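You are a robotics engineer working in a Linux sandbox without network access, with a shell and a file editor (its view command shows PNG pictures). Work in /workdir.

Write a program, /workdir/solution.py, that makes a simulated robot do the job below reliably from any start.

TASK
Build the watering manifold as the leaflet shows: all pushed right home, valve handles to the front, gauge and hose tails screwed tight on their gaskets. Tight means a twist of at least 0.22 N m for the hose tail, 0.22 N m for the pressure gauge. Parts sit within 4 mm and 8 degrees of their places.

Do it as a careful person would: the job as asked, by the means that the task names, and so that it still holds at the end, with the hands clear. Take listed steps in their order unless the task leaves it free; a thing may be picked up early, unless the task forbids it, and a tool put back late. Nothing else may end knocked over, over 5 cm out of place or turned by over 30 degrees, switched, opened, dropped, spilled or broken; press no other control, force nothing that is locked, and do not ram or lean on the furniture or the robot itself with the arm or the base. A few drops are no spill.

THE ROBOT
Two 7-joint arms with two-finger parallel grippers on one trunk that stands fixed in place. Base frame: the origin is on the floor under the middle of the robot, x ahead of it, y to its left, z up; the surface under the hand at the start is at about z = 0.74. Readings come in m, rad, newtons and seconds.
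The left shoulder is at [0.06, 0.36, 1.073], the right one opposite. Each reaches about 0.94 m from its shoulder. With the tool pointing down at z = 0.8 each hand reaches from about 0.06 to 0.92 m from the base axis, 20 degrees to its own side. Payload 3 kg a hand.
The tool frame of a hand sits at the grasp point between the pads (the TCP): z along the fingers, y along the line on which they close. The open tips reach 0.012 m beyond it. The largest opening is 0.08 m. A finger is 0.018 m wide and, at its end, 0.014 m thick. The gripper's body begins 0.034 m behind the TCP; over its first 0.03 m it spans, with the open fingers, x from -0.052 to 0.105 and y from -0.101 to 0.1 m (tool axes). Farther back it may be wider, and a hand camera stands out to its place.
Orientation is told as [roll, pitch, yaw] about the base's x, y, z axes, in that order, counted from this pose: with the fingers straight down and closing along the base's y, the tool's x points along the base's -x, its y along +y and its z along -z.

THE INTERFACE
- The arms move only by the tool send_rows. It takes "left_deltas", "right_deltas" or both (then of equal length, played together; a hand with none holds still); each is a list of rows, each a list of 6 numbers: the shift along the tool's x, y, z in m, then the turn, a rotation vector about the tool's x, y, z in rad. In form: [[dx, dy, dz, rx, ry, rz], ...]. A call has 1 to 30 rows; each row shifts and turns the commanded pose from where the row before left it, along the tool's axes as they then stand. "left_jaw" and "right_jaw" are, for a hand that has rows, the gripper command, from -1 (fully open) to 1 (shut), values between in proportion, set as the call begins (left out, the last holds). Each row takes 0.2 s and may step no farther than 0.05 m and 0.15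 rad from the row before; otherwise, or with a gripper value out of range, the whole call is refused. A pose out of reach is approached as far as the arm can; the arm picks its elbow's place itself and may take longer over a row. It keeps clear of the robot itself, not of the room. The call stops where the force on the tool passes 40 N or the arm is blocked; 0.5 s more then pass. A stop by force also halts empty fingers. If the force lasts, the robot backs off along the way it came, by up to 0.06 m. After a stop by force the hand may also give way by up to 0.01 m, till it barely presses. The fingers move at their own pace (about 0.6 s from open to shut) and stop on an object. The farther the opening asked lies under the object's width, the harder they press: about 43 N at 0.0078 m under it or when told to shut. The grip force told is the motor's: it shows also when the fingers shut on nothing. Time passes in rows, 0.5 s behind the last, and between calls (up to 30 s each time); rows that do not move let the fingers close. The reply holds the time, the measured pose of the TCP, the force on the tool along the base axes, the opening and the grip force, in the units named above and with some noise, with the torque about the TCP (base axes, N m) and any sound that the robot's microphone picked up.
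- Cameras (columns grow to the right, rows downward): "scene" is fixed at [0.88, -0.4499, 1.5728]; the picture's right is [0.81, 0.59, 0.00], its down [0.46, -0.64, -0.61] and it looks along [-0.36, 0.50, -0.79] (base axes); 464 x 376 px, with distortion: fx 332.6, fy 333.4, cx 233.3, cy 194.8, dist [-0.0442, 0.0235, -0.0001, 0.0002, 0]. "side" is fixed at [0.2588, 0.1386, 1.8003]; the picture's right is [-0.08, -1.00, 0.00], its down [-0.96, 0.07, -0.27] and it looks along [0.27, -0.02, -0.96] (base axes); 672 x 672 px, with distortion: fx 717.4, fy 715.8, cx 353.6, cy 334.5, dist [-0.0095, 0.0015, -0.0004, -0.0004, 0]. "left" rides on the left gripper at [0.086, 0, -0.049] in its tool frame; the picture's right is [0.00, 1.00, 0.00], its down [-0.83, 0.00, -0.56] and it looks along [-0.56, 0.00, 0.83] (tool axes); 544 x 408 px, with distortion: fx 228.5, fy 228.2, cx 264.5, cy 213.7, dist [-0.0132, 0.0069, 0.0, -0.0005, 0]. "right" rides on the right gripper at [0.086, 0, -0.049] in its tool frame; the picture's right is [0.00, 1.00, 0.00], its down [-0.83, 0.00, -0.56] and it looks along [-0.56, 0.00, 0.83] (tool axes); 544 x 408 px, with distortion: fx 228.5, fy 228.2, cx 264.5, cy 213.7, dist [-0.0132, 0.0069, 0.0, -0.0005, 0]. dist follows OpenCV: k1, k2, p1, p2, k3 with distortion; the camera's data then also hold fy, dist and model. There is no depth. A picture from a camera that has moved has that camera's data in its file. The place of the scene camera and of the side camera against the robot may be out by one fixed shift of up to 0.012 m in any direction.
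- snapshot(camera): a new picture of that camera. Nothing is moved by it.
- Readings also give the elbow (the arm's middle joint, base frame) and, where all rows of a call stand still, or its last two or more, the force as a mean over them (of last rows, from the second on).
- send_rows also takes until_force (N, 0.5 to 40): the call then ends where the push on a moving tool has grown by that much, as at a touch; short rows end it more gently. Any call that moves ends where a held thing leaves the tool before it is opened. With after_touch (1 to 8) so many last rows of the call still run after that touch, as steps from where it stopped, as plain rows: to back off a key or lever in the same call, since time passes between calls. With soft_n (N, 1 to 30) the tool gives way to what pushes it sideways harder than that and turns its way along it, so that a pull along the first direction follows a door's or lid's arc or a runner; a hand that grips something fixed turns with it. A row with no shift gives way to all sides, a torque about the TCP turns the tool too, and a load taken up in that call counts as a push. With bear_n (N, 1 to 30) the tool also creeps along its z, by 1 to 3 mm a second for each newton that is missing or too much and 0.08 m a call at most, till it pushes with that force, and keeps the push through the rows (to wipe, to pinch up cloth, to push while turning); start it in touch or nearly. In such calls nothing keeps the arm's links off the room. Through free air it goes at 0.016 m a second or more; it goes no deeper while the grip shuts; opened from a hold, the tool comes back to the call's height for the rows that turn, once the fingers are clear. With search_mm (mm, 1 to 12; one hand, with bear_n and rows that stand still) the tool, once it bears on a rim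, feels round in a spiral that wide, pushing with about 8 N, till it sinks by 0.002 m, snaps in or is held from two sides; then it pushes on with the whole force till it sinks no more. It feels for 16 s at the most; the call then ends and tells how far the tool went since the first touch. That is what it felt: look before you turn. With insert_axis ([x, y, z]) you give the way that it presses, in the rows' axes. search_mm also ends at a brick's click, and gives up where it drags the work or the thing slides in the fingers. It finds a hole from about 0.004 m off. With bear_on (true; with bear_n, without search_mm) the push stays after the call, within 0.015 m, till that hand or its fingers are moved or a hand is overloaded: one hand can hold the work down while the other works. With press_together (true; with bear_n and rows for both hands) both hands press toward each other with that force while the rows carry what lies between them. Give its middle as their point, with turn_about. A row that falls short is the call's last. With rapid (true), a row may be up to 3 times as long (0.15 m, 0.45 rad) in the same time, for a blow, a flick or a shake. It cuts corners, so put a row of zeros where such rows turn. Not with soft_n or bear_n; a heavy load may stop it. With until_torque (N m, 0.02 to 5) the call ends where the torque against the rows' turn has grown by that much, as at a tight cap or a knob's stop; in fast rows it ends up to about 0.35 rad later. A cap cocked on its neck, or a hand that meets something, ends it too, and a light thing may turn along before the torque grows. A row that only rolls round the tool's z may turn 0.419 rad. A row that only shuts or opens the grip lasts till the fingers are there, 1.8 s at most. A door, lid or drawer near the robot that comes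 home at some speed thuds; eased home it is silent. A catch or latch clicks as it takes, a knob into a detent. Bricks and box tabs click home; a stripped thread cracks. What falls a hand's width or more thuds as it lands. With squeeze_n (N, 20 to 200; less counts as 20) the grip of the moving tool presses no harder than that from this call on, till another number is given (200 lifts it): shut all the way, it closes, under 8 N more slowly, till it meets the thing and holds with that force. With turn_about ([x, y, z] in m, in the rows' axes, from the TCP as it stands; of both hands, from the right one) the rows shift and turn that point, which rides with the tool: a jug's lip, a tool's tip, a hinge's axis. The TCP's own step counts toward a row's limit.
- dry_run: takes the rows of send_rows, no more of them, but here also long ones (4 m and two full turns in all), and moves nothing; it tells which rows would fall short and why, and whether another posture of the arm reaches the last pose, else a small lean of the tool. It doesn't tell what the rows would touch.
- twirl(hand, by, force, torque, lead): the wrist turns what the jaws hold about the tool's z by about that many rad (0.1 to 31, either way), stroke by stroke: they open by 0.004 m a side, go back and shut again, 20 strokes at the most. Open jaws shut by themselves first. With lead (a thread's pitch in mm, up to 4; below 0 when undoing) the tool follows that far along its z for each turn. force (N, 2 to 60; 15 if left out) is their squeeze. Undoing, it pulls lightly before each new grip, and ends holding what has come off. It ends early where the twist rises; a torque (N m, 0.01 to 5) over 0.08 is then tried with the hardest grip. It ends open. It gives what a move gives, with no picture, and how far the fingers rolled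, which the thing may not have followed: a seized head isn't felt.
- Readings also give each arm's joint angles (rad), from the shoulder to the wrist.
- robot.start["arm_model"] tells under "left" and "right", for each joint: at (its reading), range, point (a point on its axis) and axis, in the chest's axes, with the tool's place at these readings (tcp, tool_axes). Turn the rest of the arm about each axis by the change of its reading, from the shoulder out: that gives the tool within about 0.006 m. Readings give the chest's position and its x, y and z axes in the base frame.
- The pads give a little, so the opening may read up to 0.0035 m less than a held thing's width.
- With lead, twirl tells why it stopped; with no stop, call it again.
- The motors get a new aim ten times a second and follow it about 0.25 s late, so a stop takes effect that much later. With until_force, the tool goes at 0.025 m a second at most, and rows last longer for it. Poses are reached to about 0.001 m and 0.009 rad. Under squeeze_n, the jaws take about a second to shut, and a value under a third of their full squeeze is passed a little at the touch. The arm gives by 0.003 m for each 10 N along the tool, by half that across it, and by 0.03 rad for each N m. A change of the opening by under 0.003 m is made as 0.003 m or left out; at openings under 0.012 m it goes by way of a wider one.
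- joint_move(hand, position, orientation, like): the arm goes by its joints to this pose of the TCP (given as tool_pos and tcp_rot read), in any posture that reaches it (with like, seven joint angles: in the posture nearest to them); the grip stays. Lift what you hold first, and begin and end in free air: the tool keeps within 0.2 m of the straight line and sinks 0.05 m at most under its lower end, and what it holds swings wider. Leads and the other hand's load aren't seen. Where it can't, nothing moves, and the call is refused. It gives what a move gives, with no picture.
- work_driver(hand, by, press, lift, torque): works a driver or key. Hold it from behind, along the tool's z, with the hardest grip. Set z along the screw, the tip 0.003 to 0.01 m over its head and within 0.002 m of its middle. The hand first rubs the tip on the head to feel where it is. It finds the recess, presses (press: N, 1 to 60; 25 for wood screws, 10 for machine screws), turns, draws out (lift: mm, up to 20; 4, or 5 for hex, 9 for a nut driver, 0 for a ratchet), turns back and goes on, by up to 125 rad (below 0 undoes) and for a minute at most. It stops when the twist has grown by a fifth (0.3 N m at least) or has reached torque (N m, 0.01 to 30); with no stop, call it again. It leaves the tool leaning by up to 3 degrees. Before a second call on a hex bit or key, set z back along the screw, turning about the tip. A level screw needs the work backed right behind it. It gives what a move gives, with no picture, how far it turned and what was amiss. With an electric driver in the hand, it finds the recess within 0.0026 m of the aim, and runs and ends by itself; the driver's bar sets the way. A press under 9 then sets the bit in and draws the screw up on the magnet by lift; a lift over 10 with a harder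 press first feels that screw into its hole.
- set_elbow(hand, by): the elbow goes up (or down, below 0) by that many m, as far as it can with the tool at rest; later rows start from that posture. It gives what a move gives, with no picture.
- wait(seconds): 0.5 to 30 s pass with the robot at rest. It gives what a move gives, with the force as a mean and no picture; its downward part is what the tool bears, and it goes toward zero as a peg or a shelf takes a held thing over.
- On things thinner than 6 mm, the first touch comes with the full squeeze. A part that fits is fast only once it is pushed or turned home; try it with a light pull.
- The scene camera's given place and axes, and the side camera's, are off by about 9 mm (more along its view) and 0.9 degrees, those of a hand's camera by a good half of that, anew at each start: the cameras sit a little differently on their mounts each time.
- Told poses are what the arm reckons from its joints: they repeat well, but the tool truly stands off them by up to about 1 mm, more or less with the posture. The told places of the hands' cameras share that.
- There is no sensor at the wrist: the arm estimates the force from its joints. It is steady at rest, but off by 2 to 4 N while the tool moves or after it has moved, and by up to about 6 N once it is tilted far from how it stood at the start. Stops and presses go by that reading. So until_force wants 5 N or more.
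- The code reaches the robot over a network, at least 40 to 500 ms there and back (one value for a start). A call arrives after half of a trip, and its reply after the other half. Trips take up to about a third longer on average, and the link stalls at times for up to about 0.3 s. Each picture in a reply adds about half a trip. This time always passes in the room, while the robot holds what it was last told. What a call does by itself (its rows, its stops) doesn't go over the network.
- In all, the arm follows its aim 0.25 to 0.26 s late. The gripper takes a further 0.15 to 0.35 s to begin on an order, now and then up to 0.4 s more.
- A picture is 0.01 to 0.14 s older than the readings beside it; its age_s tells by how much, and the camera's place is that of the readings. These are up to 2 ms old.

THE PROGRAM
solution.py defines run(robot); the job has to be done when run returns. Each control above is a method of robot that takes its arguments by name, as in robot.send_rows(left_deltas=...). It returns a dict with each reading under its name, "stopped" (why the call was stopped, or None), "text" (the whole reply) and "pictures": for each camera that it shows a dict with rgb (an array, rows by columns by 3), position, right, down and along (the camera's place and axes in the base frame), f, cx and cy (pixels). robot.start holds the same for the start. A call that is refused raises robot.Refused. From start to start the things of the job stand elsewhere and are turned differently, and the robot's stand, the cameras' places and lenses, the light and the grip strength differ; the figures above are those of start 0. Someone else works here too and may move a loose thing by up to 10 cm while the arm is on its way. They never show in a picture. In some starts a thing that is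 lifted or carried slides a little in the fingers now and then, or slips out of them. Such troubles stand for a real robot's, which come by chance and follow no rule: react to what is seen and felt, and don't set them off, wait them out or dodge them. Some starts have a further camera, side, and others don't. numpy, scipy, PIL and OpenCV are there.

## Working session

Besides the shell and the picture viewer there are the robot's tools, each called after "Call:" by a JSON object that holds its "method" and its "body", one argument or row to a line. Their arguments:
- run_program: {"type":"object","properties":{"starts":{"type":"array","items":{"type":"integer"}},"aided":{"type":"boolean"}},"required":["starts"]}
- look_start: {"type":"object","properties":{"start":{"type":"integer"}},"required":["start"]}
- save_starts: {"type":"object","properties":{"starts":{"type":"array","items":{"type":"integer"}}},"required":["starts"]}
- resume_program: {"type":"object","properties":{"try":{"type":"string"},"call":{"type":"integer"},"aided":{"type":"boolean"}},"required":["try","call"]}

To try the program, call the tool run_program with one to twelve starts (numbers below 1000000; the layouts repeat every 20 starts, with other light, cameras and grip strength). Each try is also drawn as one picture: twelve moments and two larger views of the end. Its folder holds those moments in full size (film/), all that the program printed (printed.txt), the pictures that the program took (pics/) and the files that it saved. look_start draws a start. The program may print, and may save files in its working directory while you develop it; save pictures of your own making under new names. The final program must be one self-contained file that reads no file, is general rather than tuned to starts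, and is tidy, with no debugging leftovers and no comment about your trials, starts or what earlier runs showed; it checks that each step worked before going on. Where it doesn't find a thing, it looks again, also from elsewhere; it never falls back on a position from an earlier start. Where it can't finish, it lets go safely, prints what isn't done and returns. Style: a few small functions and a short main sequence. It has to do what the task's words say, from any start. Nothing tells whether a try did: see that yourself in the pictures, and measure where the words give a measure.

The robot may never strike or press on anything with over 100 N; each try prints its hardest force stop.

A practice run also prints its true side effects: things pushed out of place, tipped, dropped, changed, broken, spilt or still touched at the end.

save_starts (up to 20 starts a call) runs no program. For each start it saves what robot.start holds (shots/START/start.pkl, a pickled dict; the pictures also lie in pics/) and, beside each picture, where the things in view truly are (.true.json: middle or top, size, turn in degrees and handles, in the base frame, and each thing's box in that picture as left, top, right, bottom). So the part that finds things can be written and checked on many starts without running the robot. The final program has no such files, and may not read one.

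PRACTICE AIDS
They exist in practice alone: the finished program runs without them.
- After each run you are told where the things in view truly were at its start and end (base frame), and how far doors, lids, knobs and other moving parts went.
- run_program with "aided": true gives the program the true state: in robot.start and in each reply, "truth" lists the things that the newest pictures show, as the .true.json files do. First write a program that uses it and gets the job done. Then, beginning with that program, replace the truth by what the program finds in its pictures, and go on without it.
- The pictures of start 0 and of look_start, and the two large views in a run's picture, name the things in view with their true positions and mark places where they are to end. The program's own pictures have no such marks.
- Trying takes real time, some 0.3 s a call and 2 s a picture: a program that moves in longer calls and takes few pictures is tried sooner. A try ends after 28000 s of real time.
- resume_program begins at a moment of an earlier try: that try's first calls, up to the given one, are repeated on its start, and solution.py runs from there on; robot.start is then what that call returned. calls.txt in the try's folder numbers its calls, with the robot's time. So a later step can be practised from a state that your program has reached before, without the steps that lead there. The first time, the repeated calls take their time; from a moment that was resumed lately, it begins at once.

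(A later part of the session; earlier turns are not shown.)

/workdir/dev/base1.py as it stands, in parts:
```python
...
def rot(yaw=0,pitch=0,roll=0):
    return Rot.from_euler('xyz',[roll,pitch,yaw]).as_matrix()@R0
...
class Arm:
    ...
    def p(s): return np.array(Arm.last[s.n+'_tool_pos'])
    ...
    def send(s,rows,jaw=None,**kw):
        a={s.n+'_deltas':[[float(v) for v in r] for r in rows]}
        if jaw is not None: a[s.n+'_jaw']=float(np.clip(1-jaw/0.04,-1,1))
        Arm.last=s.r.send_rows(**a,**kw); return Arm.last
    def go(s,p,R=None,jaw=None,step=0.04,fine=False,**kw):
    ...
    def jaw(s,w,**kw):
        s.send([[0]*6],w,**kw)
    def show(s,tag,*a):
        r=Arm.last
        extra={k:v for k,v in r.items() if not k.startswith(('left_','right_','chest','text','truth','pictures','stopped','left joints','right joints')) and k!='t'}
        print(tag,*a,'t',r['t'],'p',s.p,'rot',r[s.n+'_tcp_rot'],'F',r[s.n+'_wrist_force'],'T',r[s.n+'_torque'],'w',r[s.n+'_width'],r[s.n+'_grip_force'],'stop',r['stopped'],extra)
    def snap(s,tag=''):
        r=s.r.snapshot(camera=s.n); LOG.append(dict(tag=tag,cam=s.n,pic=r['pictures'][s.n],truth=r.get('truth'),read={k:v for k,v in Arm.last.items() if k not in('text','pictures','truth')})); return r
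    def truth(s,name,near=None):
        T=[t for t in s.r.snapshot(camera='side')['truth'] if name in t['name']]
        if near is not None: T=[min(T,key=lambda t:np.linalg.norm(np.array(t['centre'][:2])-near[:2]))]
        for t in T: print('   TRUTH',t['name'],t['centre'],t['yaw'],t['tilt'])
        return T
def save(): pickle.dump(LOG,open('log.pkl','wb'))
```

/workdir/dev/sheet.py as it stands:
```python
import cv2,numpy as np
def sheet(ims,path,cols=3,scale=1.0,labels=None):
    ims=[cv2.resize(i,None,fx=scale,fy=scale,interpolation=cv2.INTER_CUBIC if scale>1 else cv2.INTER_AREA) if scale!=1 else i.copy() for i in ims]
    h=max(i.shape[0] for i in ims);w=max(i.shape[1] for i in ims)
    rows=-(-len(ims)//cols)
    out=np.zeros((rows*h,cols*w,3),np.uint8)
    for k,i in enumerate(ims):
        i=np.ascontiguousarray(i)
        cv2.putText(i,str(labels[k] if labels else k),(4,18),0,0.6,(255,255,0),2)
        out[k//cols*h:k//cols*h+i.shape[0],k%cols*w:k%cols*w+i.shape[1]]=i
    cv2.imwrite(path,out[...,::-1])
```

View /workdir/v/a.png

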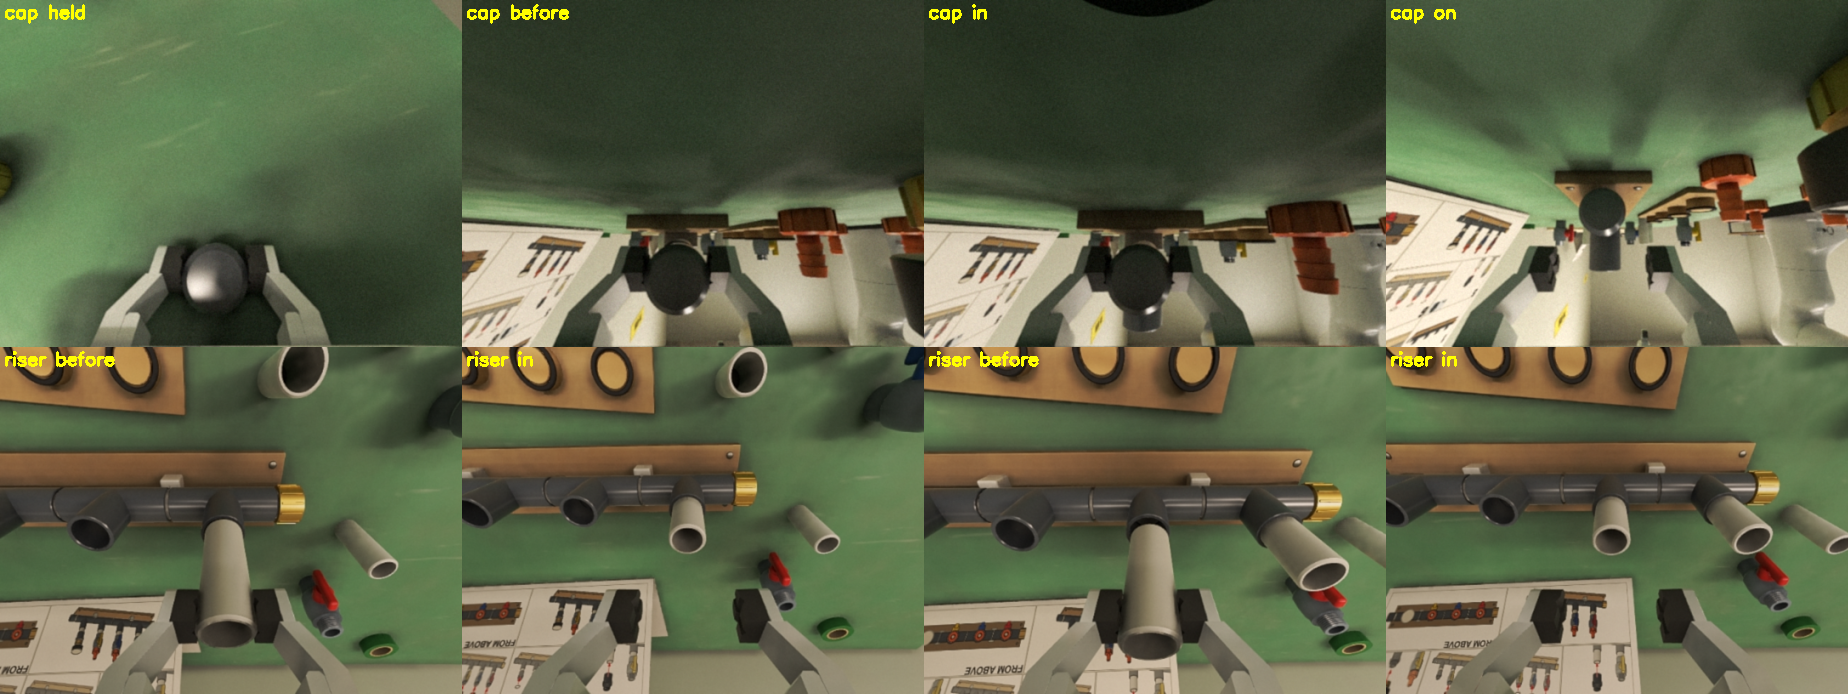

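```bash
cd /workdir; sed -i "s/^        print(tag,\*a,'t',r\['t'\].*/        extra.pop('stops so far',0); print(tag,*a,'t',r['t'],'p',s.p,'rot',r[s.n+'_tcp_rot'],'F',r[s.n+'_wrist_force'],'T',r[s.n+'_torque'],'w',r[s.n+'_width'],r[s.n+'_grip_force'],(r['stopped'] or '').replace('; the commanded pose is now the measured one',' [sync]'),extra or '')/; s/            print('  fine'.*/            pass/" dev/base1.py
cat dev/base1.py - > solution.py <<'E'
MX=0.618; SY=[-0.0425+0.095*k for k in (3,2,1,0)]
def run(robot):
    L=Arm(robot,'left');A=Arm(robot,'right'); Arm.last=robot.wait(seconds=0.5)
    c=np.array([MX,SY[3],0.857]); L.go(c+UP*0.03,rot(0),fine=True); L.go(c); L.jaw(0,squeeze_n=40); L.show('regrip')
    for i in range(3):
        L.send([[0,0,-0.0015,0,0,0]]); L.show('pull')
    L.truth('riser',c)
    L.send([[0,0,0.0045,0,0,0]]); L.show('back'); L.jaw(0.045); L.go(c+UP*0.1); L.truth('riser',c)
    for k,name in enumerate(['red','blue','yellow']):
        t=L.truth(name)[0]; a=np.radians(t['yaw']-90); c=np.array(t['centre'])-0.0105*np.array([np.cos(a),np.sin(a),0]); c[2]=0.74+0.05
        R=rot(a+np.pi); L.go(c+UP*0.17,R,jaw=0.06); L.go(c+UP*0.04,R,fine=True); L.go(c); L.jaw(0,squeeze_n=200); L.show('valve')
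        L.go(c+UP*0.17); e=np.array([MX+0.002*(k==2),SY[k],0.865+0.05+0.004]); L.go(e+UP*0.04,rot(0)); L.go(e,rot(0),fine=True); L.snap('valve before'); L.truth(name)
        if k==0:
            for i in range(14):
                L.send([[0,0,0.003,0,0,0]]); L.show('step')
                if Arm.last['left_wrist_force'][2]>30: break
            L.truth(name)
            for i in range(9):
                L.send([[0,0,-0.002,0,0,0]]); L.show('step')
                if Arm.last['left_wrist_force'][2]<-10: break
            L.truth(name)
        L.send([[0]*6]*5,bear_n=30,search_mm=4); L.show('search'); L.truth(name)
        L.jaw(0.06); L.go(L.p+UP*0.08); L.snap('valve in'); L.truth(name)
    L.go([0.45,0.35,1.05])
    c=np.array([0.702,-0.305,0.768]); R=rot(0); A.go(c+UP*0.15,R,jaw=0.055); A.go(c+UP*0.04,R,fine=True); A.go(c); A.jaw(0); A.show('adaptor')
    A.go(c+UP*0.2); e=np.array([MX,SY[3],0.865+0.028+0.004]); R=rot(np.pi/2); A.go(e+UP*0.06,R); A.go(e,R,fine=True); A.snap('adaptor before')
    A.send([[0]*6]*5,bear_n=30,search_mm=4); A.show('search'); A.truth('adaptor')
    A.jaw(0.055); A.go(A.p+UP*0.08); A.snap('adaptor in'); A.truth('adaptor')
    save()
E
```

```text
(no output)
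```

Call:
{"method": "resume_program", "body": {
  "try": "runs/006_start0",
  "call": 119,
  "aided": true
}}

```text
start 0: the program ran to its end; ended at 328 s after 118 calls; force stops 1, the hardest at 40 N; side effects: none; picture: runs/007_start0/film.png
truly, at the start (base frame, m): white riser middle [0.524, 0.283, 0.775], turned 79.0 degrees; red outlet valve middle [0.756, 0.37, 0.778], turned -83.0 degrees; black gasket middle [0.516, 0.181, 0.761], turned -94.0 degrees; white riser middle [0.669, 0.391, 0.775], turned -35.0 degrees; blue outlet valve middle [0.533, 0.436, 0.778], turned -83.0 degrees; black gasket middle [0.512, 0.116, 0.761], turned -94.0 degrees; white riser middle [0.672, 0.279, 0.775], turned 74.0 degrees; yellow outlet valve middle [0.404, 0.283, 0.778], turned -81.0 degrees; black gasket middle [0.507, 0.051, 0.761], turned -94.0 degrees; white riser middle [0.492, 0.377, 0.775], turned -22.0 degrees; threaded adaptor middle [0.702, -0.305, 0.765], turned -90.0 degrees; black gasket middle [0.502, -0.014, 0.761], turned -94.0 degrees; grey stop end middle [0.461, -0.094, 0.754], turned 76.0 degrees; hose tail middle [0.392, 0.045, 0.761], turned -66.0 degrees; hose tail middle [0.528, -0.115, 0.761], turned -66.0 degrees; hose tail middle [0.396, -0.062, 0.761], turned -96.0 degrees
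truly, at the end (base frame, m): white riser middle [0.618, 0.148, 0.83], turned 75.0 degrees; red outlet valve middle [0.607, 0.242, 0.879], turned -89.0 degrees; black gasket middle [0.516, 0.181, 0.761], turned -94.0 degrees; white riser middle [0.618, 0.052, 0.83], turned -30.0 degrees; blue outlet valve middle [0.607, 0.147, 0.879], turned -90.0 degrees; black gasket middle [0.512, 0.116, 0.761], turned -94.0 degrees; white riser middle [0.618, 0.242, 0.83], turned 75.0 degrees; yellow outlet valve middle [0.608, 0.052, 0.879], turned -90.0 degrees; black gasket middle [0.507, 0.051, 0.761], turned -94.0 degrees; white riser middle [0.618, -0.042, 0.83], turned -20.0 degrees; threaded adaptor middle [0.618, -0.042, 0.866], turned 0.0 degrees; black gasket middle [0.502, -0.014, 0.761], turned -94.0 degrees; grey stop end middle [0.618, -0.108, 0.776], turned 0.0 degrees; hose tail middle [0.392, 0.045, 0.761], turned -66.0 degrees; hose tail middle [0.528, -0.115, 0.761], turned -66.0 degrees; hose tail middle [0.396, -0.062, 0.761], turned -96.0 degrees
.0, 0.8] T [0.0, -0.17, 0.06] w 0.0397 43.4  
step t 217.5 p [0.618  0.2422 0.8931] rot [-0.003, -0.003, -0.002] F [0.2, 0.7, -0.9] T [-0.03, -0.11, 0.06] w 0.0397 42.7  
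step t 218.2 p [0.6181 0.2423 0.8949] rot [-0.003, -0.003, -0.002] F [0.1, 0.3, -1.7] T [-0.03, -0.12, -0.03] w 0.0397 43.2  
   TRUTH red outlet valve [0.608, 0.243, 0.884] -90.0 1
search t 235.7 p [0.6179 0.242  0.8906] rot [-0.016, -0.014, 0.009] F [-0.2, 5.5, 8.7] T [0.26, 0.07, 0.0] w 0.0397 42.9  {'the left tool went since the first touch': [-0.0005, -0.0003, 0.0001]}
   TRUTH red outlet valve [0.608, 0.242, 0.88] -90.0 1
   TRUTH red outlet valve [0.607, 0.242, 0.879] -90.0 0
   TRUTH blue outlet valve [0.533, 0.436, 0.778] -83.0 0
valve t 246.0 p [0.5438 0.4371 0.7898] rot [0.002, 0.007, 0.126] F [0.2, -0.2, 0.0] T [0.11, -0.04, -0.01] w 0.0397 42.5  
   TRUTH blue outlet valve [0.608, 0.148, 0.908] -90.0 3
search t 271.4 p [0.6175 0.1459 0.891 ] rot [0.012, -0.021, 0.003] F [-2.8, 3.2, 9.6] T [-0.07, 0.06, 0.02] w 0.0397 42.8  {'the left tool went since the first touch': [-0.0016, -0.0009, -0.0001]}
   TRUTH blue outlet valve [0.607, 0.147, 0.879] -90.0 1
GO [0.6172 0.1458 0.9709] t 274.2 p [0.6181 0.1465 0.9658] rot [0.012, -0.022, 0.005] F [1.0, 0.4, -1.8] T [-0.05, 0.09, 0.09] w 0.0598 0.0  
   TRUTH blue outlet valve [0.607, 0.147, 0.879] -90.0 0
   TRUTH yellow outlet valve [0.404, 0.283, 0.778] -81.0 0
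valve t 282.0 p [0.4138 0.2846 0.7897] rot [0.0, 0.0, 0.157] F [1.7, 0.1, 0.6] T [-0.08, 0.16, -0.03] w 0.0397 42.7  
   TRUTH yellow outlet valve [0.61, 0.053, 0.907] -90.0 0
search t 296.1 p [0.6183 0.0516 0.8905] rot [-0.002, 0.002, 0.0] F [-0.9, 1.1, 2.2] T [0.12, 0.03, 0.02] w 0.0397 43.1 stopped in row 5 (left hand): it sank and bears again, or is held from two sides [sync] {'the left tool went since the first touch': [-0.0023, -0.0008, -0.024]}
   TRUTH yellow outlet valve [0.608, 0.052, 0.879] -90.0 1
   TRUTH yellow outlet valve [0.608, 0.052, 0.879] -90.0 0
adaptor t 308.4 p [ 0.7018 -0.305   0.7678] rot [0.005, 0.002, 0.0] F [1.3, 2.3, 1.0] T [-0.21, 0.46, 0.05] w 0.0366 42.9  
search t 325.9 p [ 0.6194 -0.0441  0.8688] rot [0.005, -0.007, 1.569] F [2.0, 2.0, -0.9] T [-0.15, 0.29, -0.2] w 0.0366 42.7 stopped in row 5 (right hand): it sank and bears again, or is held from two sides [sync] {'the right tool went since the first touch': [0.0005, -0.0013, 0.0]}
   TRUTH threaded adaptor [0.619, -0.043, 0.866] 0.0 1
   TRUTH threaded adaptor [0.618, -0.042, 0.866] 0.0 0
```

```bash
cd /workdir; d=$(ls -d runs/* | tail -1); echo $d; cut -c1-260 $d/printed.txt | head -42; python3 -c "
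import sys; sys.path.insert(0,'dev')
from sheet import *; import pickle
L=pickle.load(open('$d/log.pkl','rb'))
sheet([l['pic']['rgb'] for l in L[:8]],'v/a.png',4,0.85,[l['tag'] for l in L])"
```

```text
runs/007_start0
regrip t 180.5 p [ 0.6181 -0.0431  0.8565] rot [0.002, -0.005, 0.007] F [0.2, 0.4, -0.6] T [0.01, 0.07, 0.04] w 0.0257 42.3  
pull t 181.2 p [ 0.6183 -0.0429  0.8579] rot [0.0, -0.005, 0.007] F [-0.1, 0.8, -0.9] T [-0.06, 0.03, -0.04] w 0.0257 42.9  
pull t 182.0 p [ 0.6183 -0.043   0.8601] rot [0.002, -0.005, 0.007] F [0.4, 0.5, -1.9] T [-0.04, 0.09, -0.07] w 0.0257 43.1  
pull t 182.7 p [ 0.6182 -0.0427  0.8612] rot [0.0, -0.005, 0.007] F [0.3, 0.8, -2.5] T [-0.08, 0.06, -0.11] w 0.0257 42.8  
   TRUTH white riser [0.618, -0.042, 0.835] -22.0 0
back t 183.6 p [ 0.618  -0.0429  0.8572] rot [0.0, -0.007, 0.007] F [0.3, 1.1, -1.5] T [-0.15, 0.08, 0.07] w 0.0257 42.8  
   TRUTH white riser [0.618, -0.043, 0.83] -22.0 0
   TRUTH red outlet valve [0.756, 0.37, 0.778] -83.0 0
valve t 195.4 p [0.7661 0.3715 0.7895] rot [0.0, 0.0, 0.124] F [0.4, -0.2, 0.4] T [0.12, 0.09, 0.0] w 0.0397 42.8  
   TRUTH red outlet valve [0.608, 0.243, 0.907] -90.0 0
step t 201.6 p [0.6175 0.2424 0.9159] rot [-0.004, -0.003, -0.002] F [0.5, 0.4, -0.3] T [-0.05, 0.11, -0.03] w 0.0397 43.1  
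step t 202.4 p [0.6179 0.2425 0.9131] rot [-0.002, -0.003, -0.002] F [0.7, 1.4, 0.0] T [-0.11, 0.09, 0.05] w 0.0397 43.4  
step t 203.1 p [0.6176 0.2425 0.9099] rot [-0.002, -0.003, -0.002] F [0.5, 1.2, 0.2] T [-0.08, 0.07, 0.07] w 0.0397 42.8  
step t 203.9 p [0.618  0.2423 0.9069] rot [-0.004, -0.003, -0.002] F [-0.2, 1.7, 0.1] T [-0.11, -0.05, 0.07] w 0.0397 43.2  
step t 204.6 p [0.6182 0.2423 0.904 ] rot [-0.004, -0.003, -0.002] F [-0.4, 1.5, 0.7] T [-0.11, -0.04, 0.07] w 0.0397 43.0  
step t 205.4 p [0.6182 0.2425 0.9011] rot [-0.004, -0.003, -0.002] F [-0.3, 1.4, 0.9] T [-0.13, 0.0, 0.07] w 0.0397 43.2  
step t 206.1 p [0.618  0.2423 0.8975] rot [-0.002, -0.003, -0.002] F [-0.3, 1.2, 1.1] T [-0.09, -0.04, 0.06] w 0.0397 43.1  
step t 206.9 p [0.6182 0.2425 0.8951] rot [-0.002, -0.003, -0.002] F [-0.4, 1.4, 1.1] T [-0.18, -0.18, 0.11] w 0.0397 43.4  
step t 207.6 p [0.6179 0.2425 0.8918] rot [-0.004, -0.003, -0.002] F [-0.1, 1.3, 1.1] T [-0.13, -0.1, 0.13] w 0.0397 42.7  
step t 208.4 p [0.6181 0.2424 0.8907] rot [-0.002, -0.002, -0.002] F [-1.6, 1.5, 4.1] T [-0.07, -0.01, 0.07] w 0.0397 43.4  
step t 209.1 p [0.618  0.2423 0.8905] rot [-0.002, -0.002, -0.002] F [-3.4, 1.9, 10.0] T [-0.02, 0.08, 0.12] w 0.0397 42.9  
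step t 209.9 p [0.6181 0.2423 0.8905] rot [0.0, -0.002, -0.002] F [-5.5, 2.6, 16.5] T [-0.03, 0.18, 0.11] w 0.0397 43.3  
step t 210.6 p [0.6181 0.2422 0.8905] rot [0.0, -0.004, -0.002] F [-8.0, 3.2, 22.3] T [0.03, 0.18, 0.12] w 0.0397 42.8  
step t 211.4 p [0.6183 0.2422 0.8905] rot [0.0, -0.007, 0.0] F [-10.2, 3.7, 28.6] T [0.05, 0.13, 0.12] w 0.0397 42.9  
   TRUTH red outlet valve [0.608, 0.243, 0.879] -90.0 0
step t 212.2 p [0.6186 0.2421 0.8905] rot [0.0, -0.005, 0.0] F [-8.9, 3.2, 24.4] T [0.01, 0.15, 0.1] w 0.0397 43.3  
step t 213.0 p [0.6186 0.2421 0.8903] rot [0.0, -0.003, 0.0] F [-7.6, 2.8, 20.7] T [0.06, 0.13, 0.11] w 0.0397 43.4  
step t 213.7 p [0.6181 0.2422 0.8903] rot [0.0, -0.009, -0.002] F [-3.4, 2.6, 16.3] T [0.01, 0.05, 0.09] w 0.0397 42.8  
step t 214.5 p [0.6186 0.2422 0.8903] rot [0.0, -0.004, -0.002] F [-3.9, 2.4, 11.9] T [0.01, 0.0, 0.11] w 0.0397 43.0  
step t 215.2 p [0.6184 0.242  0.8903] rot [0.0, -0.007, -0.002] F [-0.6, 2.6, 7.3] T [0.03, -0.08, 0.14] w 0.0397 43.2  
step t 216.0 p [0.6185 0.2422 0.8903] rot [-0.002, -0.005, -0.002] F [-0.1, 1.5, 3.8] T [0.01, -0.17, 0.07] w 0.0397 43.3  
step t 216.7 p [0.6182 0.2422 0.8908] rot [-0.003, -0.003, -0.002] F [0.0, 1.0, 0.8] T [0.0, -0.17, 0.06] w 0.0397 43.4  
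step t 217.5 p [0.618  0.2422 0.8931] rot [-0.003, -0.003, -0.002] F [0.2, 0.7, -0.9] T [-0.03, -0.11, 0.06] w 0.0397 42.7  
step t 218.2 p [0.6181 0.2423 0.8949] rot [-0.003, -0.003, -0.002] F [0.1, 0.3, -1.7] T [-0.03, -0.12, -0.03] w 0.0397 43.2  
   TRUTH red outlet valve [0.608, 0.243, 0.884] -90.0 1
search t 235.7 p [0.6179 0.242  0.8906] rot [-0.016, -0.014, 0.009] F [-0.2, 5.5, 8.7] T [0.26, 0.07, 0.0] w 0.0397 42.9  {'the left tool went since the first touch': [-0.0005, -0.0003, 0.0001]}
   TRUTH red outlet valve [0.608, 0.242, 0.88] -90.0 1
   TRUTH red outlet valve [0.607, 0.242, 0.879] -90.0 0
   TRUTH blue outlet valve [0.533, 0.436, 0.778] -83.0 0
valve t 246.0 p [0.5438 0.4371 0.7898] rot [0.002, 0.007, 0.126] F [0.2, -0.2, 0.0] T [0.11, -0.04, -0.01] w 0.0397 42.5  
   TRUTH blue outlet valve [0.608, 0.148, 0.908] -90.0 3
search t 271.4 p [0.6175 0.1459 0.891 ] rot [0.012, -0.021, 0.003] F [-2.8, 3.2, 9.6] T [-0.07, 0.06, 0.02] w 0.0397 42.8  {'the left tool went since the first touch': [-0.0016, -0.0009, -0.0001]}
```

```bash
cd /workdir; tail -2 runs/007_start0/calls.txt; cat dev/base1.py - > solution.py <<'E'
MX=0.618; SY=[-0.0425+0.095*k for k in (3,2,1,0)]
def run(robot):
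    L=Arm(robot,'left');A=Arm(robot,'right'); Arm.last=robot.wait(seconds=0.5)
    c=np.array([MX+0.0007,SY[3]-0.0007,0.869]); R=rot(np.pi/2); A.go(c+UP*0.03,R,fine=True); A.go(c); A.jaw(0); A.show('regrip')
    for d in (0.014,0.016,0.018,0.021,0.026):
        z=A.p[2]
        A.send([[0,0,d*0.6,0,0,0]]+[[0,0,d*0.1,0,0,0]]*4+[[0]*6]*5); A.show('push',d); A.truth('adaptor'); A.truth('riser',c)
        if not Arm.last['stopped']: A.send([[0,0,-d,0,0,0]]); A.show('unload')
        A.send([[0,0,-0.003,0,0,0]]); A.show('pull');A.truth('adaptor'); A.truth('riser',c)
        A.send([[0,0,0.003,0,0,0]]); 
    print(Arm.last['text'])
    save()
E
```

```text
236 328.1 s snapshot
237 328.2 s snapshot
```

Call:
{"method": "resume_program", "body": {
  "try": "runs/007_start0",
  "call": 237,
  "aided": true
}}

```text
start 0: the program ran to its end; ended at 356 s after 44 calls; force stops 2, the hardest at 47 N; side effects: mf adaptor is still touched; picture: runs/008_start0/film.png
truly, at the start (base frame, m): white riser middle [0.524, 0.283, 0.775], turned 79.0 degrees; red outlet valve middle [0.756, 0.37, 0.778], turned -83.0 degrees; black gasket middle [0.516, 0.181, 0.761], turned -94.0 degrees; white riser middle [0.669, 0.391, 0.775], turned -35.0 degrees; blue outlet valve middle [0.533, 0.436, 0.778], turned -83.0 degrees; black gasket middle [0.512, 0.116, 0.761], turned -94.0 degrees; white riser middle [0.672, 0.279, 0.775], turned 74.0 degrees; yellow outlet valve middle [0.404, 0.283, 0.778], turned -81.0 degrees; black gasket middle [0.507, 0.051, 0.761], turned -94.0 degrees; white riser middle [0.492, 0.377, 0.775], turned -22.0 degrees; threaded adaptor middle [0.702, -0.305, 0.765], turned -90.0 degrees; black gasket middle [0.502, -0.014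, 0.761], turned -94.0 degrees; grey stop end middle [0.461, -0.094, 0.754], turned 76.0 degrees; hose tail middle [0.392, 0.045, 0.761], turned -66.0 degrees; hose tail middle [0.528, -0.115, 0.761], turned -66.0 degrees; hose tail middle [0.396, -0.062, 0.761], turned -96.0 degrees
truly, at the end (base frame, m): white riser middle [0.618, 0.148, 0.83], turned 75.0 degrees; red outlet valve middle [0.607, 0.242, 0.879], turned -89.0 degrees; black gasket middle [0.516, 0.181, 0.761], turned -94.0 degrees; white riser middle [0.618, 0.052, 0.83], turned -30.0 degrees; blue outlet valve middle [0.607, 0.147, 0.879], turned -90.0 degrees; black gasket middle [0.512, 0.116, 0.761], turned -94.0 degrees; white riser middle [0.618, 0.242, 0.83], turned 75.0 degrees; yellow outlet valve middle [0.608, 0.052, 0.879], turned -90.0 degrees; black gasket middle [0.507, 0.051, 0.761], turned -94.0 degrees; white riser middle [0.618, -0.042, 0.83], turned -16.0 degrees; threaded adaptor middle [0.619, -0.041, 0.866], turned 0.0 degrees; black gasket middle [0.502, -0.014, 0.761], turned -94.0 degrees; grey stop end middle [0.618, -0.108, 0.776], turned 0.0 degrees; hose tail middle [0.392, 0.045, 0.761], turned -66.0 degrees; hose tail middle [0.528, -0.115, 0.761], turned -66.0 degrees; hose tail middle [0.396, -0.062, 0.761], turned -96.0 degrees
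5.1, 32.7] T [0.08, 0.73, 0.0] w 0.0366 43.2  
   TRUTH threaded adaptor [0.618, -0.042, 0.866] 0.0 0
   TRUTH white riser [0.618, -0.042, 0.83] -19.0 0
unload t 348.0 p [ 0.6179 -0.0438  0.8686] rot [0.002, 0.002, 1.578] F [2.0, 1.5, -1.4] T [-0.01, 0.36, -0.02] w 0.0366 43.5  
pull t 348.8 p [ 0.6183 -0.0436  0.8717] rot [0.002, 0.002, 1.578] F [1.3, 1.5, -2.2] T [-0.07, 0.36, -0.16] w 0.0366 43.0  
   TRUTH threaded adaptor [0.617, -0.043, 0.87] 0.0 0
   TRUTH white riser [0.618, -0.043, 0.83] -19.0 1
push 0.021 t 351.5 p [ 0.6193 -0.043   0.8678] rot [-0.002, 0.0, 1.578] F [-2.0, 0.1, 2.7] T [-0.14, 0.38, -0.13] w 0.0366 42.3 stopped in row 7 (right hand): the force on the tool passed its limit at 42 N (the readings are from after the stop) [sync] 
   TRUTH threaded adaptor [0.619, -0.042, 0.866] 0.0 0
   TRUTH white riser [0.618, -0.042, 0.83] -18.0 0
pull t 352.4 p [ 0.6195 -0.0427  0.869 ] rot [-0.002, -0.002, 1.578] F [-1.3, 0.7, -2.0] T [-0.13, 0.3, -0.2] w 0.0366 43.2  
   TRUTH threaded adaptor [0.619, -0.042, 0.867] 0.0 0
   TRUTH white riser [0.618, -0.042, 0.83] -18.0 2
push 0.026 t 354.6 p [ 0.6202 -0.0423  0.8677] rot [-0.002, 0.0, 1.578] F [-2.0, -0.9, 2.7] T [0.0, 0.25, -0.18] w 0.0366 43.0 stopped in row 4 (right hand): the force on the tool passed its limit at 47 N (the readings are from after the stop) [sync] 
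   TRUTH threaded adaptor [0.619, -0.041, 0.866] 0.0 1
   TRUTH white riser [0.618, -0.042, 0.83] -17.0 1
pull t 355.5 p [ 0.62   -0.0423  0.8691] rot [-0.004, -0.002, 1.578] F [0.5, 0.6, -1.5] T [0.09, 0.17, -0.22] w 0.0366 43.0  
   TRUTH threaded adaptor [0.619, -0.041, 0.868] 0.0 1
   TRUTH white riser [0.618, -0.042, 0.83] -17.0 1
t: 356.4
left_tool_pos: [0.4503, 0.3493, 1.0505]
left_tcp_rot: [-0.002, -0.002, 0.0]
left_wrist_force: [1.0, -0.4, -0.2]
left_torque: [0.08, 0.15, 0.08]
left_width: 0.0598
left_grip_force: 0.0
left_joint angles: [0.016, -0.461, 0.01, 2.595, 0.007, 1.005, 0.021]
left_elbow: [-0.007, 0.3602, 1.3929]
right_tool_pos: [0.6201, -0.0423, 0.8678]
right_tcp_rot: [-0.004, -0.002, 1.578]
right_wrist_force: [-0.1, 0.3, 0.8]
right_torque: [0.03, 0.2, -0.17]
right_width: 0.0366
right_grip_force: 42.6
right_joint angles: [0.182, 0.578, 0.363, 1.845, -0.283, 0.764, -0.883]
right_elbow: [0.2878, -0.289, 1.2952]
right joints allow a turn about the tool's z of: [3.665, -3.142]
chest position: [0.0001, 0.0001, 1.0729]
chest axes: [[1.0, 0.0, 0.0], [0.0, 1.0, 0.0], [0.0, 0.0, 1.0]]
stops so far: 3, the hardest at 47 N
```

```bash
cd /workdir; d=$(ls -d runs/* | tail -1); echo $d; cut -c1-300 $d/printed.txt | head -28
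```

```text
runs/008_start0
regrip t 334.1 p [ 0.618  -0.0435  0.8683] rot [0.002, 0.002, 1.578] F [0.3, 2.7, 0.3] T [-0.08, 0.23, -0.24] w 0.0366 42.2  
push 0.014 t 336.7 p [ 0.619  -0.043   0.8682] rot [0.005, -0.003, 1.579] F [-8.1, -2.8, 25.2] T [-0.07, 0.59, -0.15] w 0.0366 43.2  
   TRUTH threaded adaptor [0.618, -0.042, 0.866] 0.0 0
   TRUTH white riser [0.618, -0.042, 0.83] -20.0 0
unload t 337.7 p [ 0.6177 -0.0436  0.8689] rot [0.002, 0.002, 1.578] F [0.4, 2.5, 0.0] T [-0.02, 0.24, -0.23] w 0.0366 42.8  
pull t 338.5 p [ 0.6179 -0.0435  0.8715] rot [0.002, 0.002, 1.578] F [0.7, 2.6, -0.1] T [-0.08, 0.3, -0.2] w 0.0366 43.5  
   TRUTH threaded adaptor [0.617, -0.042, 0.869] 0.0 1
   TRUTH white riser [0.618, -0.042, 0.83] -20.0 1
push 0.016 t 342.0 p [ 0.619  -0.0431  0.8681] rot [0.002, -0.003, 1.578] F [-7.0, -3.2, 29.2] T [0.03, 0.7, -0.14] w 0.0366 43.2  
   TRUTH threaded adaptor [0.618, -0.042, 0.866] 0.0 0
   TRUTH white riser [0.618, -0.042, 0.83] -20.0 0
unload t 342.9 p [ 0.6182 -0.0428  0.8684] rot [0.002, 0.001, 1.578] F [1.8, 2.4, -0.7] T [-0.01, 0.35, -0.15] w 0.0366 42.8  
pull t 343.6 p [ 0.618  -0.0425  0.872 ] rot [0.002, 0.001, 1.578] F [1.6, 2.1, -1.5] T [0.03, 0.4, -0.07] w 0.0366 42.9  
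   TRUTH threaded adaptor [0.617, -0.042, 0.87] 0.0 0
   TRUTH white riser [0.618, -0.042, 0.83] -19.0 1
push 0.018 t 347.1 p [ 0.619  -0.0429  0.8678] rot [-0.002, -0.006, 1.578] F [-8.3, -5.1, 32.7] T [0.08, 0.73, 0.0] w 0.0366 43.2  
   TRUTH threaded adaptor [0.618, -0.042, 0.866] 0.0 0
   TRUTH white riser [0.618, -0.042, 0.83] -19.0 0
unload t 348.0 p [ 0.6179 -0.0438  0.8686] rot [0.002, 0.002, 1.578] F [2.0, 1.5, -1.4] T [-0.01, 0.36, -0.02] w 0.0366 43.5  
pull t 348.8 p [ 0.6183 -0.0436  0.8717] rot [0.002, 0.002, 1.578] F [1.3, 1.5, -2.2] T [-0.07, 0.36, -0.16] w 0.0366 43.0  
   TRUTH threaded adaptor [0.617, -0.043, 0.87] 0.0 0
   TRUTH white riser [0.618, -0.043, 0.83] -19.0 1
push 0.021 t 351.5 p [ 0.6193 -0.043   0.8678] rot [-0.002, 0.0, 1.578] F [-2.0, 0.1, 2.7] T [-0.14, 0.38, -0.13] w 0.0366 42.3 stopped in row 7 (right hand): the force on the tool passed its limit at 42 N (the readings are from after the stop) [sync] 
   TRUTH threaded adaptor [0.619, -0.042, 0.866] 0.0 0
   TRUTH white riser [0.618, -0.042, 0.83] -18.0 0
pull t 352.4 p [ 0.6195 -0.0427  0.869 ] rot [-0.002, -0.002, 1.578] F [-1.3, 0.7, -2.0] T [-0.13, 0.3, -0.2] w 0.0366 43.2  
   TRUTH threaded adaptor [0.619, -0.042, 0.867] 0.0 0
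   TRUTH white riser [0.618, -0.042, 0.83] -18.0 2
```

```bash
cd /workdir; cat dev/base1.py - > solution.py <<'E'
MX=0.618; SY=[-0.0425+0.095*k for k in (3,2,1,0)]
def run(robot):
    L=Arm(robot,'left');A=Arm(robot,'right'); Arm.last=robot.wait(seconds=0.5)
    A.go([0.45,-0.3,1.05])
    G=[(0.516,0.181),(0.512,0.116),(0.507,0.051),(0.502,-0.014)]
    for k in range(3):
        c=np.r_[G[k],0.769]; R=rot(0)
        L.go([0.5,G[k][1],1.0],R,jaw=0.048); L.go(c+UP*0.03,R,fine=True); L.go(c,R,fine=True); 
        if k==0: L.jaw(0.031)
        elif k==1: L.jaw(0,squeeze_n=20)
        else: L.jaw(0,squeeze_n=200)
        L.show('ring'); L.go(c+UP*0.04); L.snap('ring held'); L.show('lifted'); L.truth('gasket',c)
        L.go(c+UP*0.2); e=np.array([MX,SY[k],0.917+0.002+0.0085+0.003]); L.go(e+UP*0.03,R); L.go(e,R,fine=True); L.snap('ring before'); L.truth('gasket',e)
        for i in range(6):
            L.send([[0,0,0.003,0,0,0]]); L.show('step')
            if Arm.last['left_wrist_force'][2]>7: break
        L.truth('gasket',e); L.jaw(0.048); L.go(L.p+UP*0.05); L.snap('ring on'); L.truth('gasket',e)
    c=np.array([0.392,0.045,0.756]); L.go([0.392,0.045,1.0],R,jaw=0.052); L.go(c+UP*0.05,R,fine=True); L.go(c); L.jaw(0); L.show('tail')
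    L.go(c+UP*0.25); e=np.array([MX,SY[0],0.917+0.016+0.004]); L.go(e+UP*0.04,R); L.go(e,R,fine=True); L.snap('tail before'); L.truth('tail',e)
    for i in range(8):
        L.send([[0,0,0.002,0,0,0]]); L.show('step')
        if Arm.last['left_wrist_force'][2]>7: break
    L.truth('tail',e)
    for i in range(3):
        Arm.last=robot.twirl(hand='left',by=6.3,force=20,torque=0.3,lead=1.8); L.show('twirl'); L.truth('tail',e); L.truth('red');L.truth('gasket',e); L.snap('twirled')
    save()
E
```

```text
(no output)
```

Call:
{"method": "resume_program", "body": {
  "try": "runs/007_start0",
  "call": 237,
  "aided": true
}}

```text
start 0: the program ran to its end; ended at 492 s after 115 calls; force stops 0; side effects: none; picture: runs/009_start0/film.png
truly, at the start (base frame, m): white riser middle [0.524, 0.283, 0.775], turned 79.0 degrees; red outlet valve middle [0.756, 0.37, 0.778], turned -83.0 degrees; black gasket middle [0.516, 0.181, 0.761], turned -94.0 degrees; white riser middle [0.669, 0.391, 0.775], turned -35.0 degrees; blue outlet valve middle [0.533, 0.436, 0.778], turned -83.0 degrees; black gasket middle [0.512, 0.116, 0.761], turned -94.0 degrees; white riser middle [0.672, 0.279, 0.775], turned 74.0 degrees; yellow outlet valve middle [0.404, 0.283, 0.778], turned -81.0 degrees; black gasket middle [0.507, 0.051, 0.761], turned -94.0 degrees; white riser middle [0.492, 0.377, 0.775], turned -22.0 degrees; threaded adaptor middle [0.702, -0.305, 0.765], turned -90.0 degrees; black gasket middle [0.502, -0.014, 0.761], turned -94.0 degrees; grey stop end middle [0.461, -0.094, 0.754], turned 76.0 degrees; hose tail middle [0.392, 0.045, 0.761], turned -66.0 degrees; hose tail middle [0.528, -0.115, 0.761], turned -66.0 degrees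; hose tail middle [0.396, -0.062, 0.761], turned -96.0 degrees
truly, at the end (base frame, m): white riser middle [0.618, 0.148, 0.83], turned 75.0 degrees; red outlet valve middle [0.624, 0.251, 0.879], turned 144.0 degrees; black gasket middle [0.512, 0.171, 0.759], turned -99.0 degrees; white riser middle [0.618, 0.052, 0.83], turned -30.0 degrees; blue outlet valve middle [0.607, 0.147, 0.879], turned -90.0 degrees; black gasket middle [0.507, 0.116, 0.761], turned -88.0 degrees; white riser middle [0.618, 0.242, 0.83], turned -54.0 degrees; yellow outlet valve middle [0.608, 0.052, 0.879], turned -90.0 degrees; black gasket middle [0.619, 0.053, 0.914], turned -88.0 degrees; white riser middle [0.618, -0.042, 0.83], turned -20.0 degrees; threaded adaptor middle [0.618, -0.042, 0.866], turned 0.0 degrees; black gasket middle [0.508, -0.011, 0.762], turned -89.0 degrees; grey stop end middle [0.618, -0.108, 0.776], turned 0.0 degrees; hose tail middle [0.618, 0.242, 0.935], turned -64.0 degrees; hose tail middle [0.528, -0.115, 0.761], turned -66.0 degrees; hose tail middle [0.396, -0.062, 0.761], turned -96.0 degrees
9 43.2  
lifted t 381.5 p [0.5072 0.0515 0.8093] rot [0.004, 0.007, 0.0] F [1.9, 1.0, -2.3] T [-0.16, 0.08, -0.08] w 0.0164 0.7  
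   TRUTH black gasket [0.509, 0.052, 0.797] -90.0 0
   TRUTH black gasket [0.62, 0.053, 0.919] -90.0 0
step t 387.4 p [0.6185 0.052  0.9313] rot [-0.002, -0.002, 0.0] F [-1.3, 1.1, 11.4] T [-0.2, 0.0, 0.02] w 0.0146 43.3  
   TRUTH black gasket [0.62, 0.053, 0.919] -90.0 0
GO [0.6184 0.052  0.9812] t 390.0 p [0.6177 0.053  0.9748] rot [0.005, 0.003, 0.0] F [1.3, 0.6, -2.2] T [-0.12, 0.13, 0.04] w 0.0474 0.1  
   TRUTH black gasket [0.619, 0.053, 0.914] -88.0 27
tail t 397.6 p [0.3922 0.046  0.7557] rot [-0.002, 0.002, -0.004] F [0.9, 0.3, -0.4] T [0.05, 0.03, 0.11] w 0.0347 43.6  
   TRUTH hose tail [0.618, 0.243, 0.943] -65.0 0
step t 405.0 p [0.6184 0.2428 0.9343] rot [-0.002, 0.005, 0.003] F [-0.4, -0.8, -0.6] T [0.19, -0.02, 0.1] w 0.0347 43.5  
step t 405.9 p [0.6183 0.2432 0.932 ] rot [-0.002, 0.005, 0.003] F [-0.3, -0.3, -0.4] T [0.12, 0.02, 0.08] w 0.0347 42.8  
step t 406.6 p [0.6183 0.243  0.9303] rot [-0.002, 0.005, 0.003] F [0.0, -0.3, -0.8] T [0.1, -0.03, 0.06] w 0.0347 43.2  
step t 407.4 p [0.6184 0.243  0.93  ] rot [-0.002, 0.004, 0.003] F [-0.3, -0.3, 1.8] T [0.09, -0.06, 0.04] w 0.0347 43.0  
step t 408.1 p [0.6187 0.2428 0.93  ] rot [-0.002, 0.005, 0.003] F [-1.5, 0.0, 6.2] T [0.12, 0.04, 0.04] w 0.0347 43.6  
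step t 408.9 p [0.6185 0.243  0.93  ] rot [-0.003, 0.004, 0.003] F [-1.8, -1.0, 9.9] T [0.1, 0.08, 0.05] w 0.0347 43.2  
   TRUTH hose tail [0.618, 0.243, 0.936] -65.0 0
twirl t 429.2 p [0.618  0.2438 0.9277] rot [-0.002, 0.005, 3.124] F [0.5, 0.4, -0.2] T [-0.1, 0.0, 0.02] w 0.0536 0.1  {'fingers rolled': 6.301, 'strokes': 3}
   TRUTH hose tail [0.618, 0.243, 0.935] -63.0 0
   TRUTH red outlet valve [0.624, 0.251, 0.879] 144.0 0
   TRUTH black gasket [0.512, 0.171, 0.759] -99.0 32
twirl t 460.7 p [0.6179 0.2412 0.9277] rot [-0.002, 0.005, 3.098] F [0.7, 0.4, -0.8] T [0.05, 0.04, 0.03] w 0.0536 0.1  {'fingers rolled': 6.301, 'strokes': 3}
   TRUTH hose tail [0.618, 0.242, 0.935] -63.0 0
   TRUTH red outlet valve [0.624, 0.251, 0.879] 145.0 0
   TRUTH black gasket [0.512, 0.171, 0.759] -99.0 32
twirl t 491.4 p [0.6178 0.2422 0.928 ] rot [0.0, 0.004, 3.082] F [0.2, 0.5, -0.9] T [-0.03, 0.02, 0.06] w 0.0536 0.1  {'fingers rolled': 6.301, 'strokes': 3}
   TRUTH hose tail [0.618, 0.242, 0.935] -64.0 0
   TRUTH red outlet valve [0.624, 0.251, 0.879] 144.0 0
   TRUTH black gasket [0.512, 0.171, 0.759] -99.0 32
```

```bash
cd /workdir; d=$(ls -d runs/* | tail -1); echo $d; cut -c1-300 $d/printed.txt | head -40; python3 -c "
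import sys; sys.path.insert(0,'dev')
from sheet import *; import pickle
L=pickle.load(open('$d/log.pkl','rb'))
sheet([l['pic']['rgb'][130:,110:430] for l in L[:12]],'v/a.png',6,1.0,[l['tag'] for l in L])"
```

```text
runs/009_start0
ring t 339.8 p [0.5159 0.1808 0.7689] rot [0.005, 0.004, 0.0] F [0.2, 0.1, 0.1] T [0.02, -0.02, 0.07] w 0.0335 12.0  
GO [0.516 0.181 0.809] t 340.6 p [0.5152 0.1816 0.8091] rot [0.004, 0.002, 0.0] F [0.5, 0.0, -2.4] T [0.07, 0.01, 0.01] w 0.0307 0.0 stopped in row 2 (left hand): the held thing left the tool [sync] 
lifted t 340.6 p [0.5152 0.1816 0.8091] rot [0.004, 0.002, 0.0] F [0.5, 0.0, -2.4] T [0.07, 0.01, 0.01] w 0.0307 0.0 stopped in row 2 (left hand): the held thing left the tool [sync] 
   TRUTH black gasket [0.518, 0.177, 0.761] -98.0 15
   TRUTH black gasket [0.519, 0.177, 0.761] -98.0 16
step t 346.5 p [0.6183 0.2423 0.9276] rot [-0.002, 0.0, -0.002] F [1.2, -0.1, 0.9] T [0.07, 0.05, 0.12] w 0.0307 0.0  
step t 347.3 p [0.6178 0.2425 0.9255] rot [-0.002, 0.0, -0.002] F [1.1, 0.2, 1.2] T [0.01, 0.11, 0.14] w 0.0307 0.0  
step t 348.0 p [0.618  0.2426 0.922 ] rot [-0.002, 0.0, -0.002] F [0.7, -0.5, 1.8] T [0.12, 0.05, 0.19] w 0.0307 0.1  
step t 348.8 p [0.618  0.2424 0.9196] rot [-0.002, 0.0, -0.002] F [1.1, -0.5, 1.6] T [0.08, 0.13, 0.16] w 0.0307 0.1  
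step t 349.5 p [0.6181 0.2425 0.9158] rot [-0.002, 0.0, -0.002] F [1.6, -1.0, 2.0] T [0.08, 0.16, 0.18] w 0.0307 0.1  
step t 350.3 p [0.6183 0.2424 0.9157] rot [-0.002, -0.002, 0.0] F [0.9, -0.9, 5.4] T [0.11, 0.17, 0.2] w 0.031 0.4  
   TRUTH black gasket [0.519, 0.177, 0.761] -98.0 16
   TRUTH black gasket [0.519, 0.177, 0.761] -98.0 16
ring t 361.4 p [0.5118 0.1163 0.7693] rot [0.005, -0.005, -0.002] F [0.5, 1.2, -0.8] T [-0.18, 0.01, 0.05] w 0.0335 17.1  
GO [0.512 0.116 0.809] t 362.2 p [0.512  0.1168 0.8086] rot [-0.002, -0.007, -0.002] F [-0.7, -1.4, -0.5] T [0.19, -0.21, 0.07] w 0.0264 0.1 stopped in row 1 (left hand): the held thing left the tool [sync] 
lifted t 362.2 p [0.512  0.1168 0.8086] rot [-0.002, -0.007, -0.002] F [-0.7, -1.4, -0.5] T [0.19, -0.21, 0.07] w 0.0264 0.1 stopped in row 1 (left hand): the held thing left the tool [sync] 
   TRUTH black gasket [0.512, 0.118, 0.761] -92.0 0
   TRUTH black gasket [0.518, 0.177, 0.761] -98.0 17
step t 368.4 p [0.6179 0.1471 0.9296] rot [0.0, 0.005, -0.001] F [-0.2, 1.0, 4.2] T [-0.03, -0.08, 0.1] w 0.0 33.5  
step t 369.2 p [0.6184 0.1469 0.9296] rot [0.0, 0.005, -0.001] F [-2.4, 1.2, 9.5] T [0.03, -0.01, 0.09] w 0.0 33.7  
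   TRUTH black gasket [0.518, 0.177, 0.761] -98.0 17
GO [0.6184 0.1468 0.9797] t 371.9 p [0.6178 0.1474 0.9745] rot [0.0, 0.007, -0.004] F [0.7, 0.5, -2.8] T [-0.01, -0.09, 0.05] w 0.048 0.1  
   TRUTH black gasket [0.518, 0.177, 0.761] -98.0 17
ring t 380.7 p [0.5065 0.0501 0.7692] rot [0.004, 0.007, 0.0] F [0.4, -1.2, -1.0] T [0.09, 0.01, 0.08] w 0.0329 43.2  
lifted t 381.5 p [0.5072 0.0515 0.8093] rot [0.004, 0.007, 0.0] F [1.9, 1.0, -2.3] T [-0.16, 0.08, -0.08] w 0.0164 0.7  
   TRUTH black gasket [0.509, 0.052, 0.797] -90.0 0
   TRUTH black gasket [0.62, 0.053, 0.919] -90.0 0
step t 387.4 p [0.6185 0.052  0.9313] rot [-0.002, -0.002, 0.0] F [-1.3, 1.1, 11.4] T [-0.2, 0.0, 0.02] w 0.0146 43.3  
   TRUTH black gasket [0.62, 0.053, 0.919] -90.0 0
GO [0.6184 0.052  0.9812] t 390.0 p [0.6177 0.053  0.9748] rot [0.005, 0.003, 0.0] F [1.3, 0.6, -2.2] T [-0.12, 0.13, 0.04] w 0.0474 0.1  
   TRUTH black gasket [0.619, 0.053, 0.914] -88.0 27
tail t 397.6 p [0.3922 0.046  0.7557] rot [-0.002, 0.002, -0.004] F [0.9, 0.3, -0.4] T [0.05, 0.03, 0.11] w 0.0347 43.6  
   TRUTH hose tail [0.618, 0.243, 0.943] -65.0 0
step t 405.0 p [0.6184 0.2428 0.9343] rot [-0.002, 0.005, 0.003] F [-0.4, -0.8, -0.6] T [0.19, -0.02, 0.1] w 0.0347 43.5  
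step t 405.9 p [0.6183 0.2432 0.932 ] rot [-0.002, 0.005, 0.003] F [-0.3, -0.3, -0.4] T [0.12, 0.02, 0.08] w 0.0347 42.8  
step t 406.6 p [0.6183 0.243  0.9303] rot [-0.002, 0.005, 0.003] F [0.0, -0.3, -0.8] T [0.1, -0.03, 0.06] w 0.0347 43.2  
step t 407.4 p [0.6184 0.243  0.93  ] rot [-0.002, 0.004, 0.003] F [-0.3, -0.3, 1.8] T [0.09, -0.06, 0.04] w 0.0347 43.0  
step t 408.1 p [0.6187 0.2428 0.93  ] rot [-0.002, 0.005, 0.003] F [-1.5, 0.0, 6.2] T [0.12, 0.04, 0.04] w 0.0347 43.6  
step t 408.9 p [0.6185 0.243  0.93  ] rot [-0.003, 0.004, 0.003] F [-1.8, -1.0, 9.9] T [0.1, 0.08, 0.05] w 0.0347 43.2  
   TRUTH hose tail [0.618, 0.243, 0.936] -65.0 0
```

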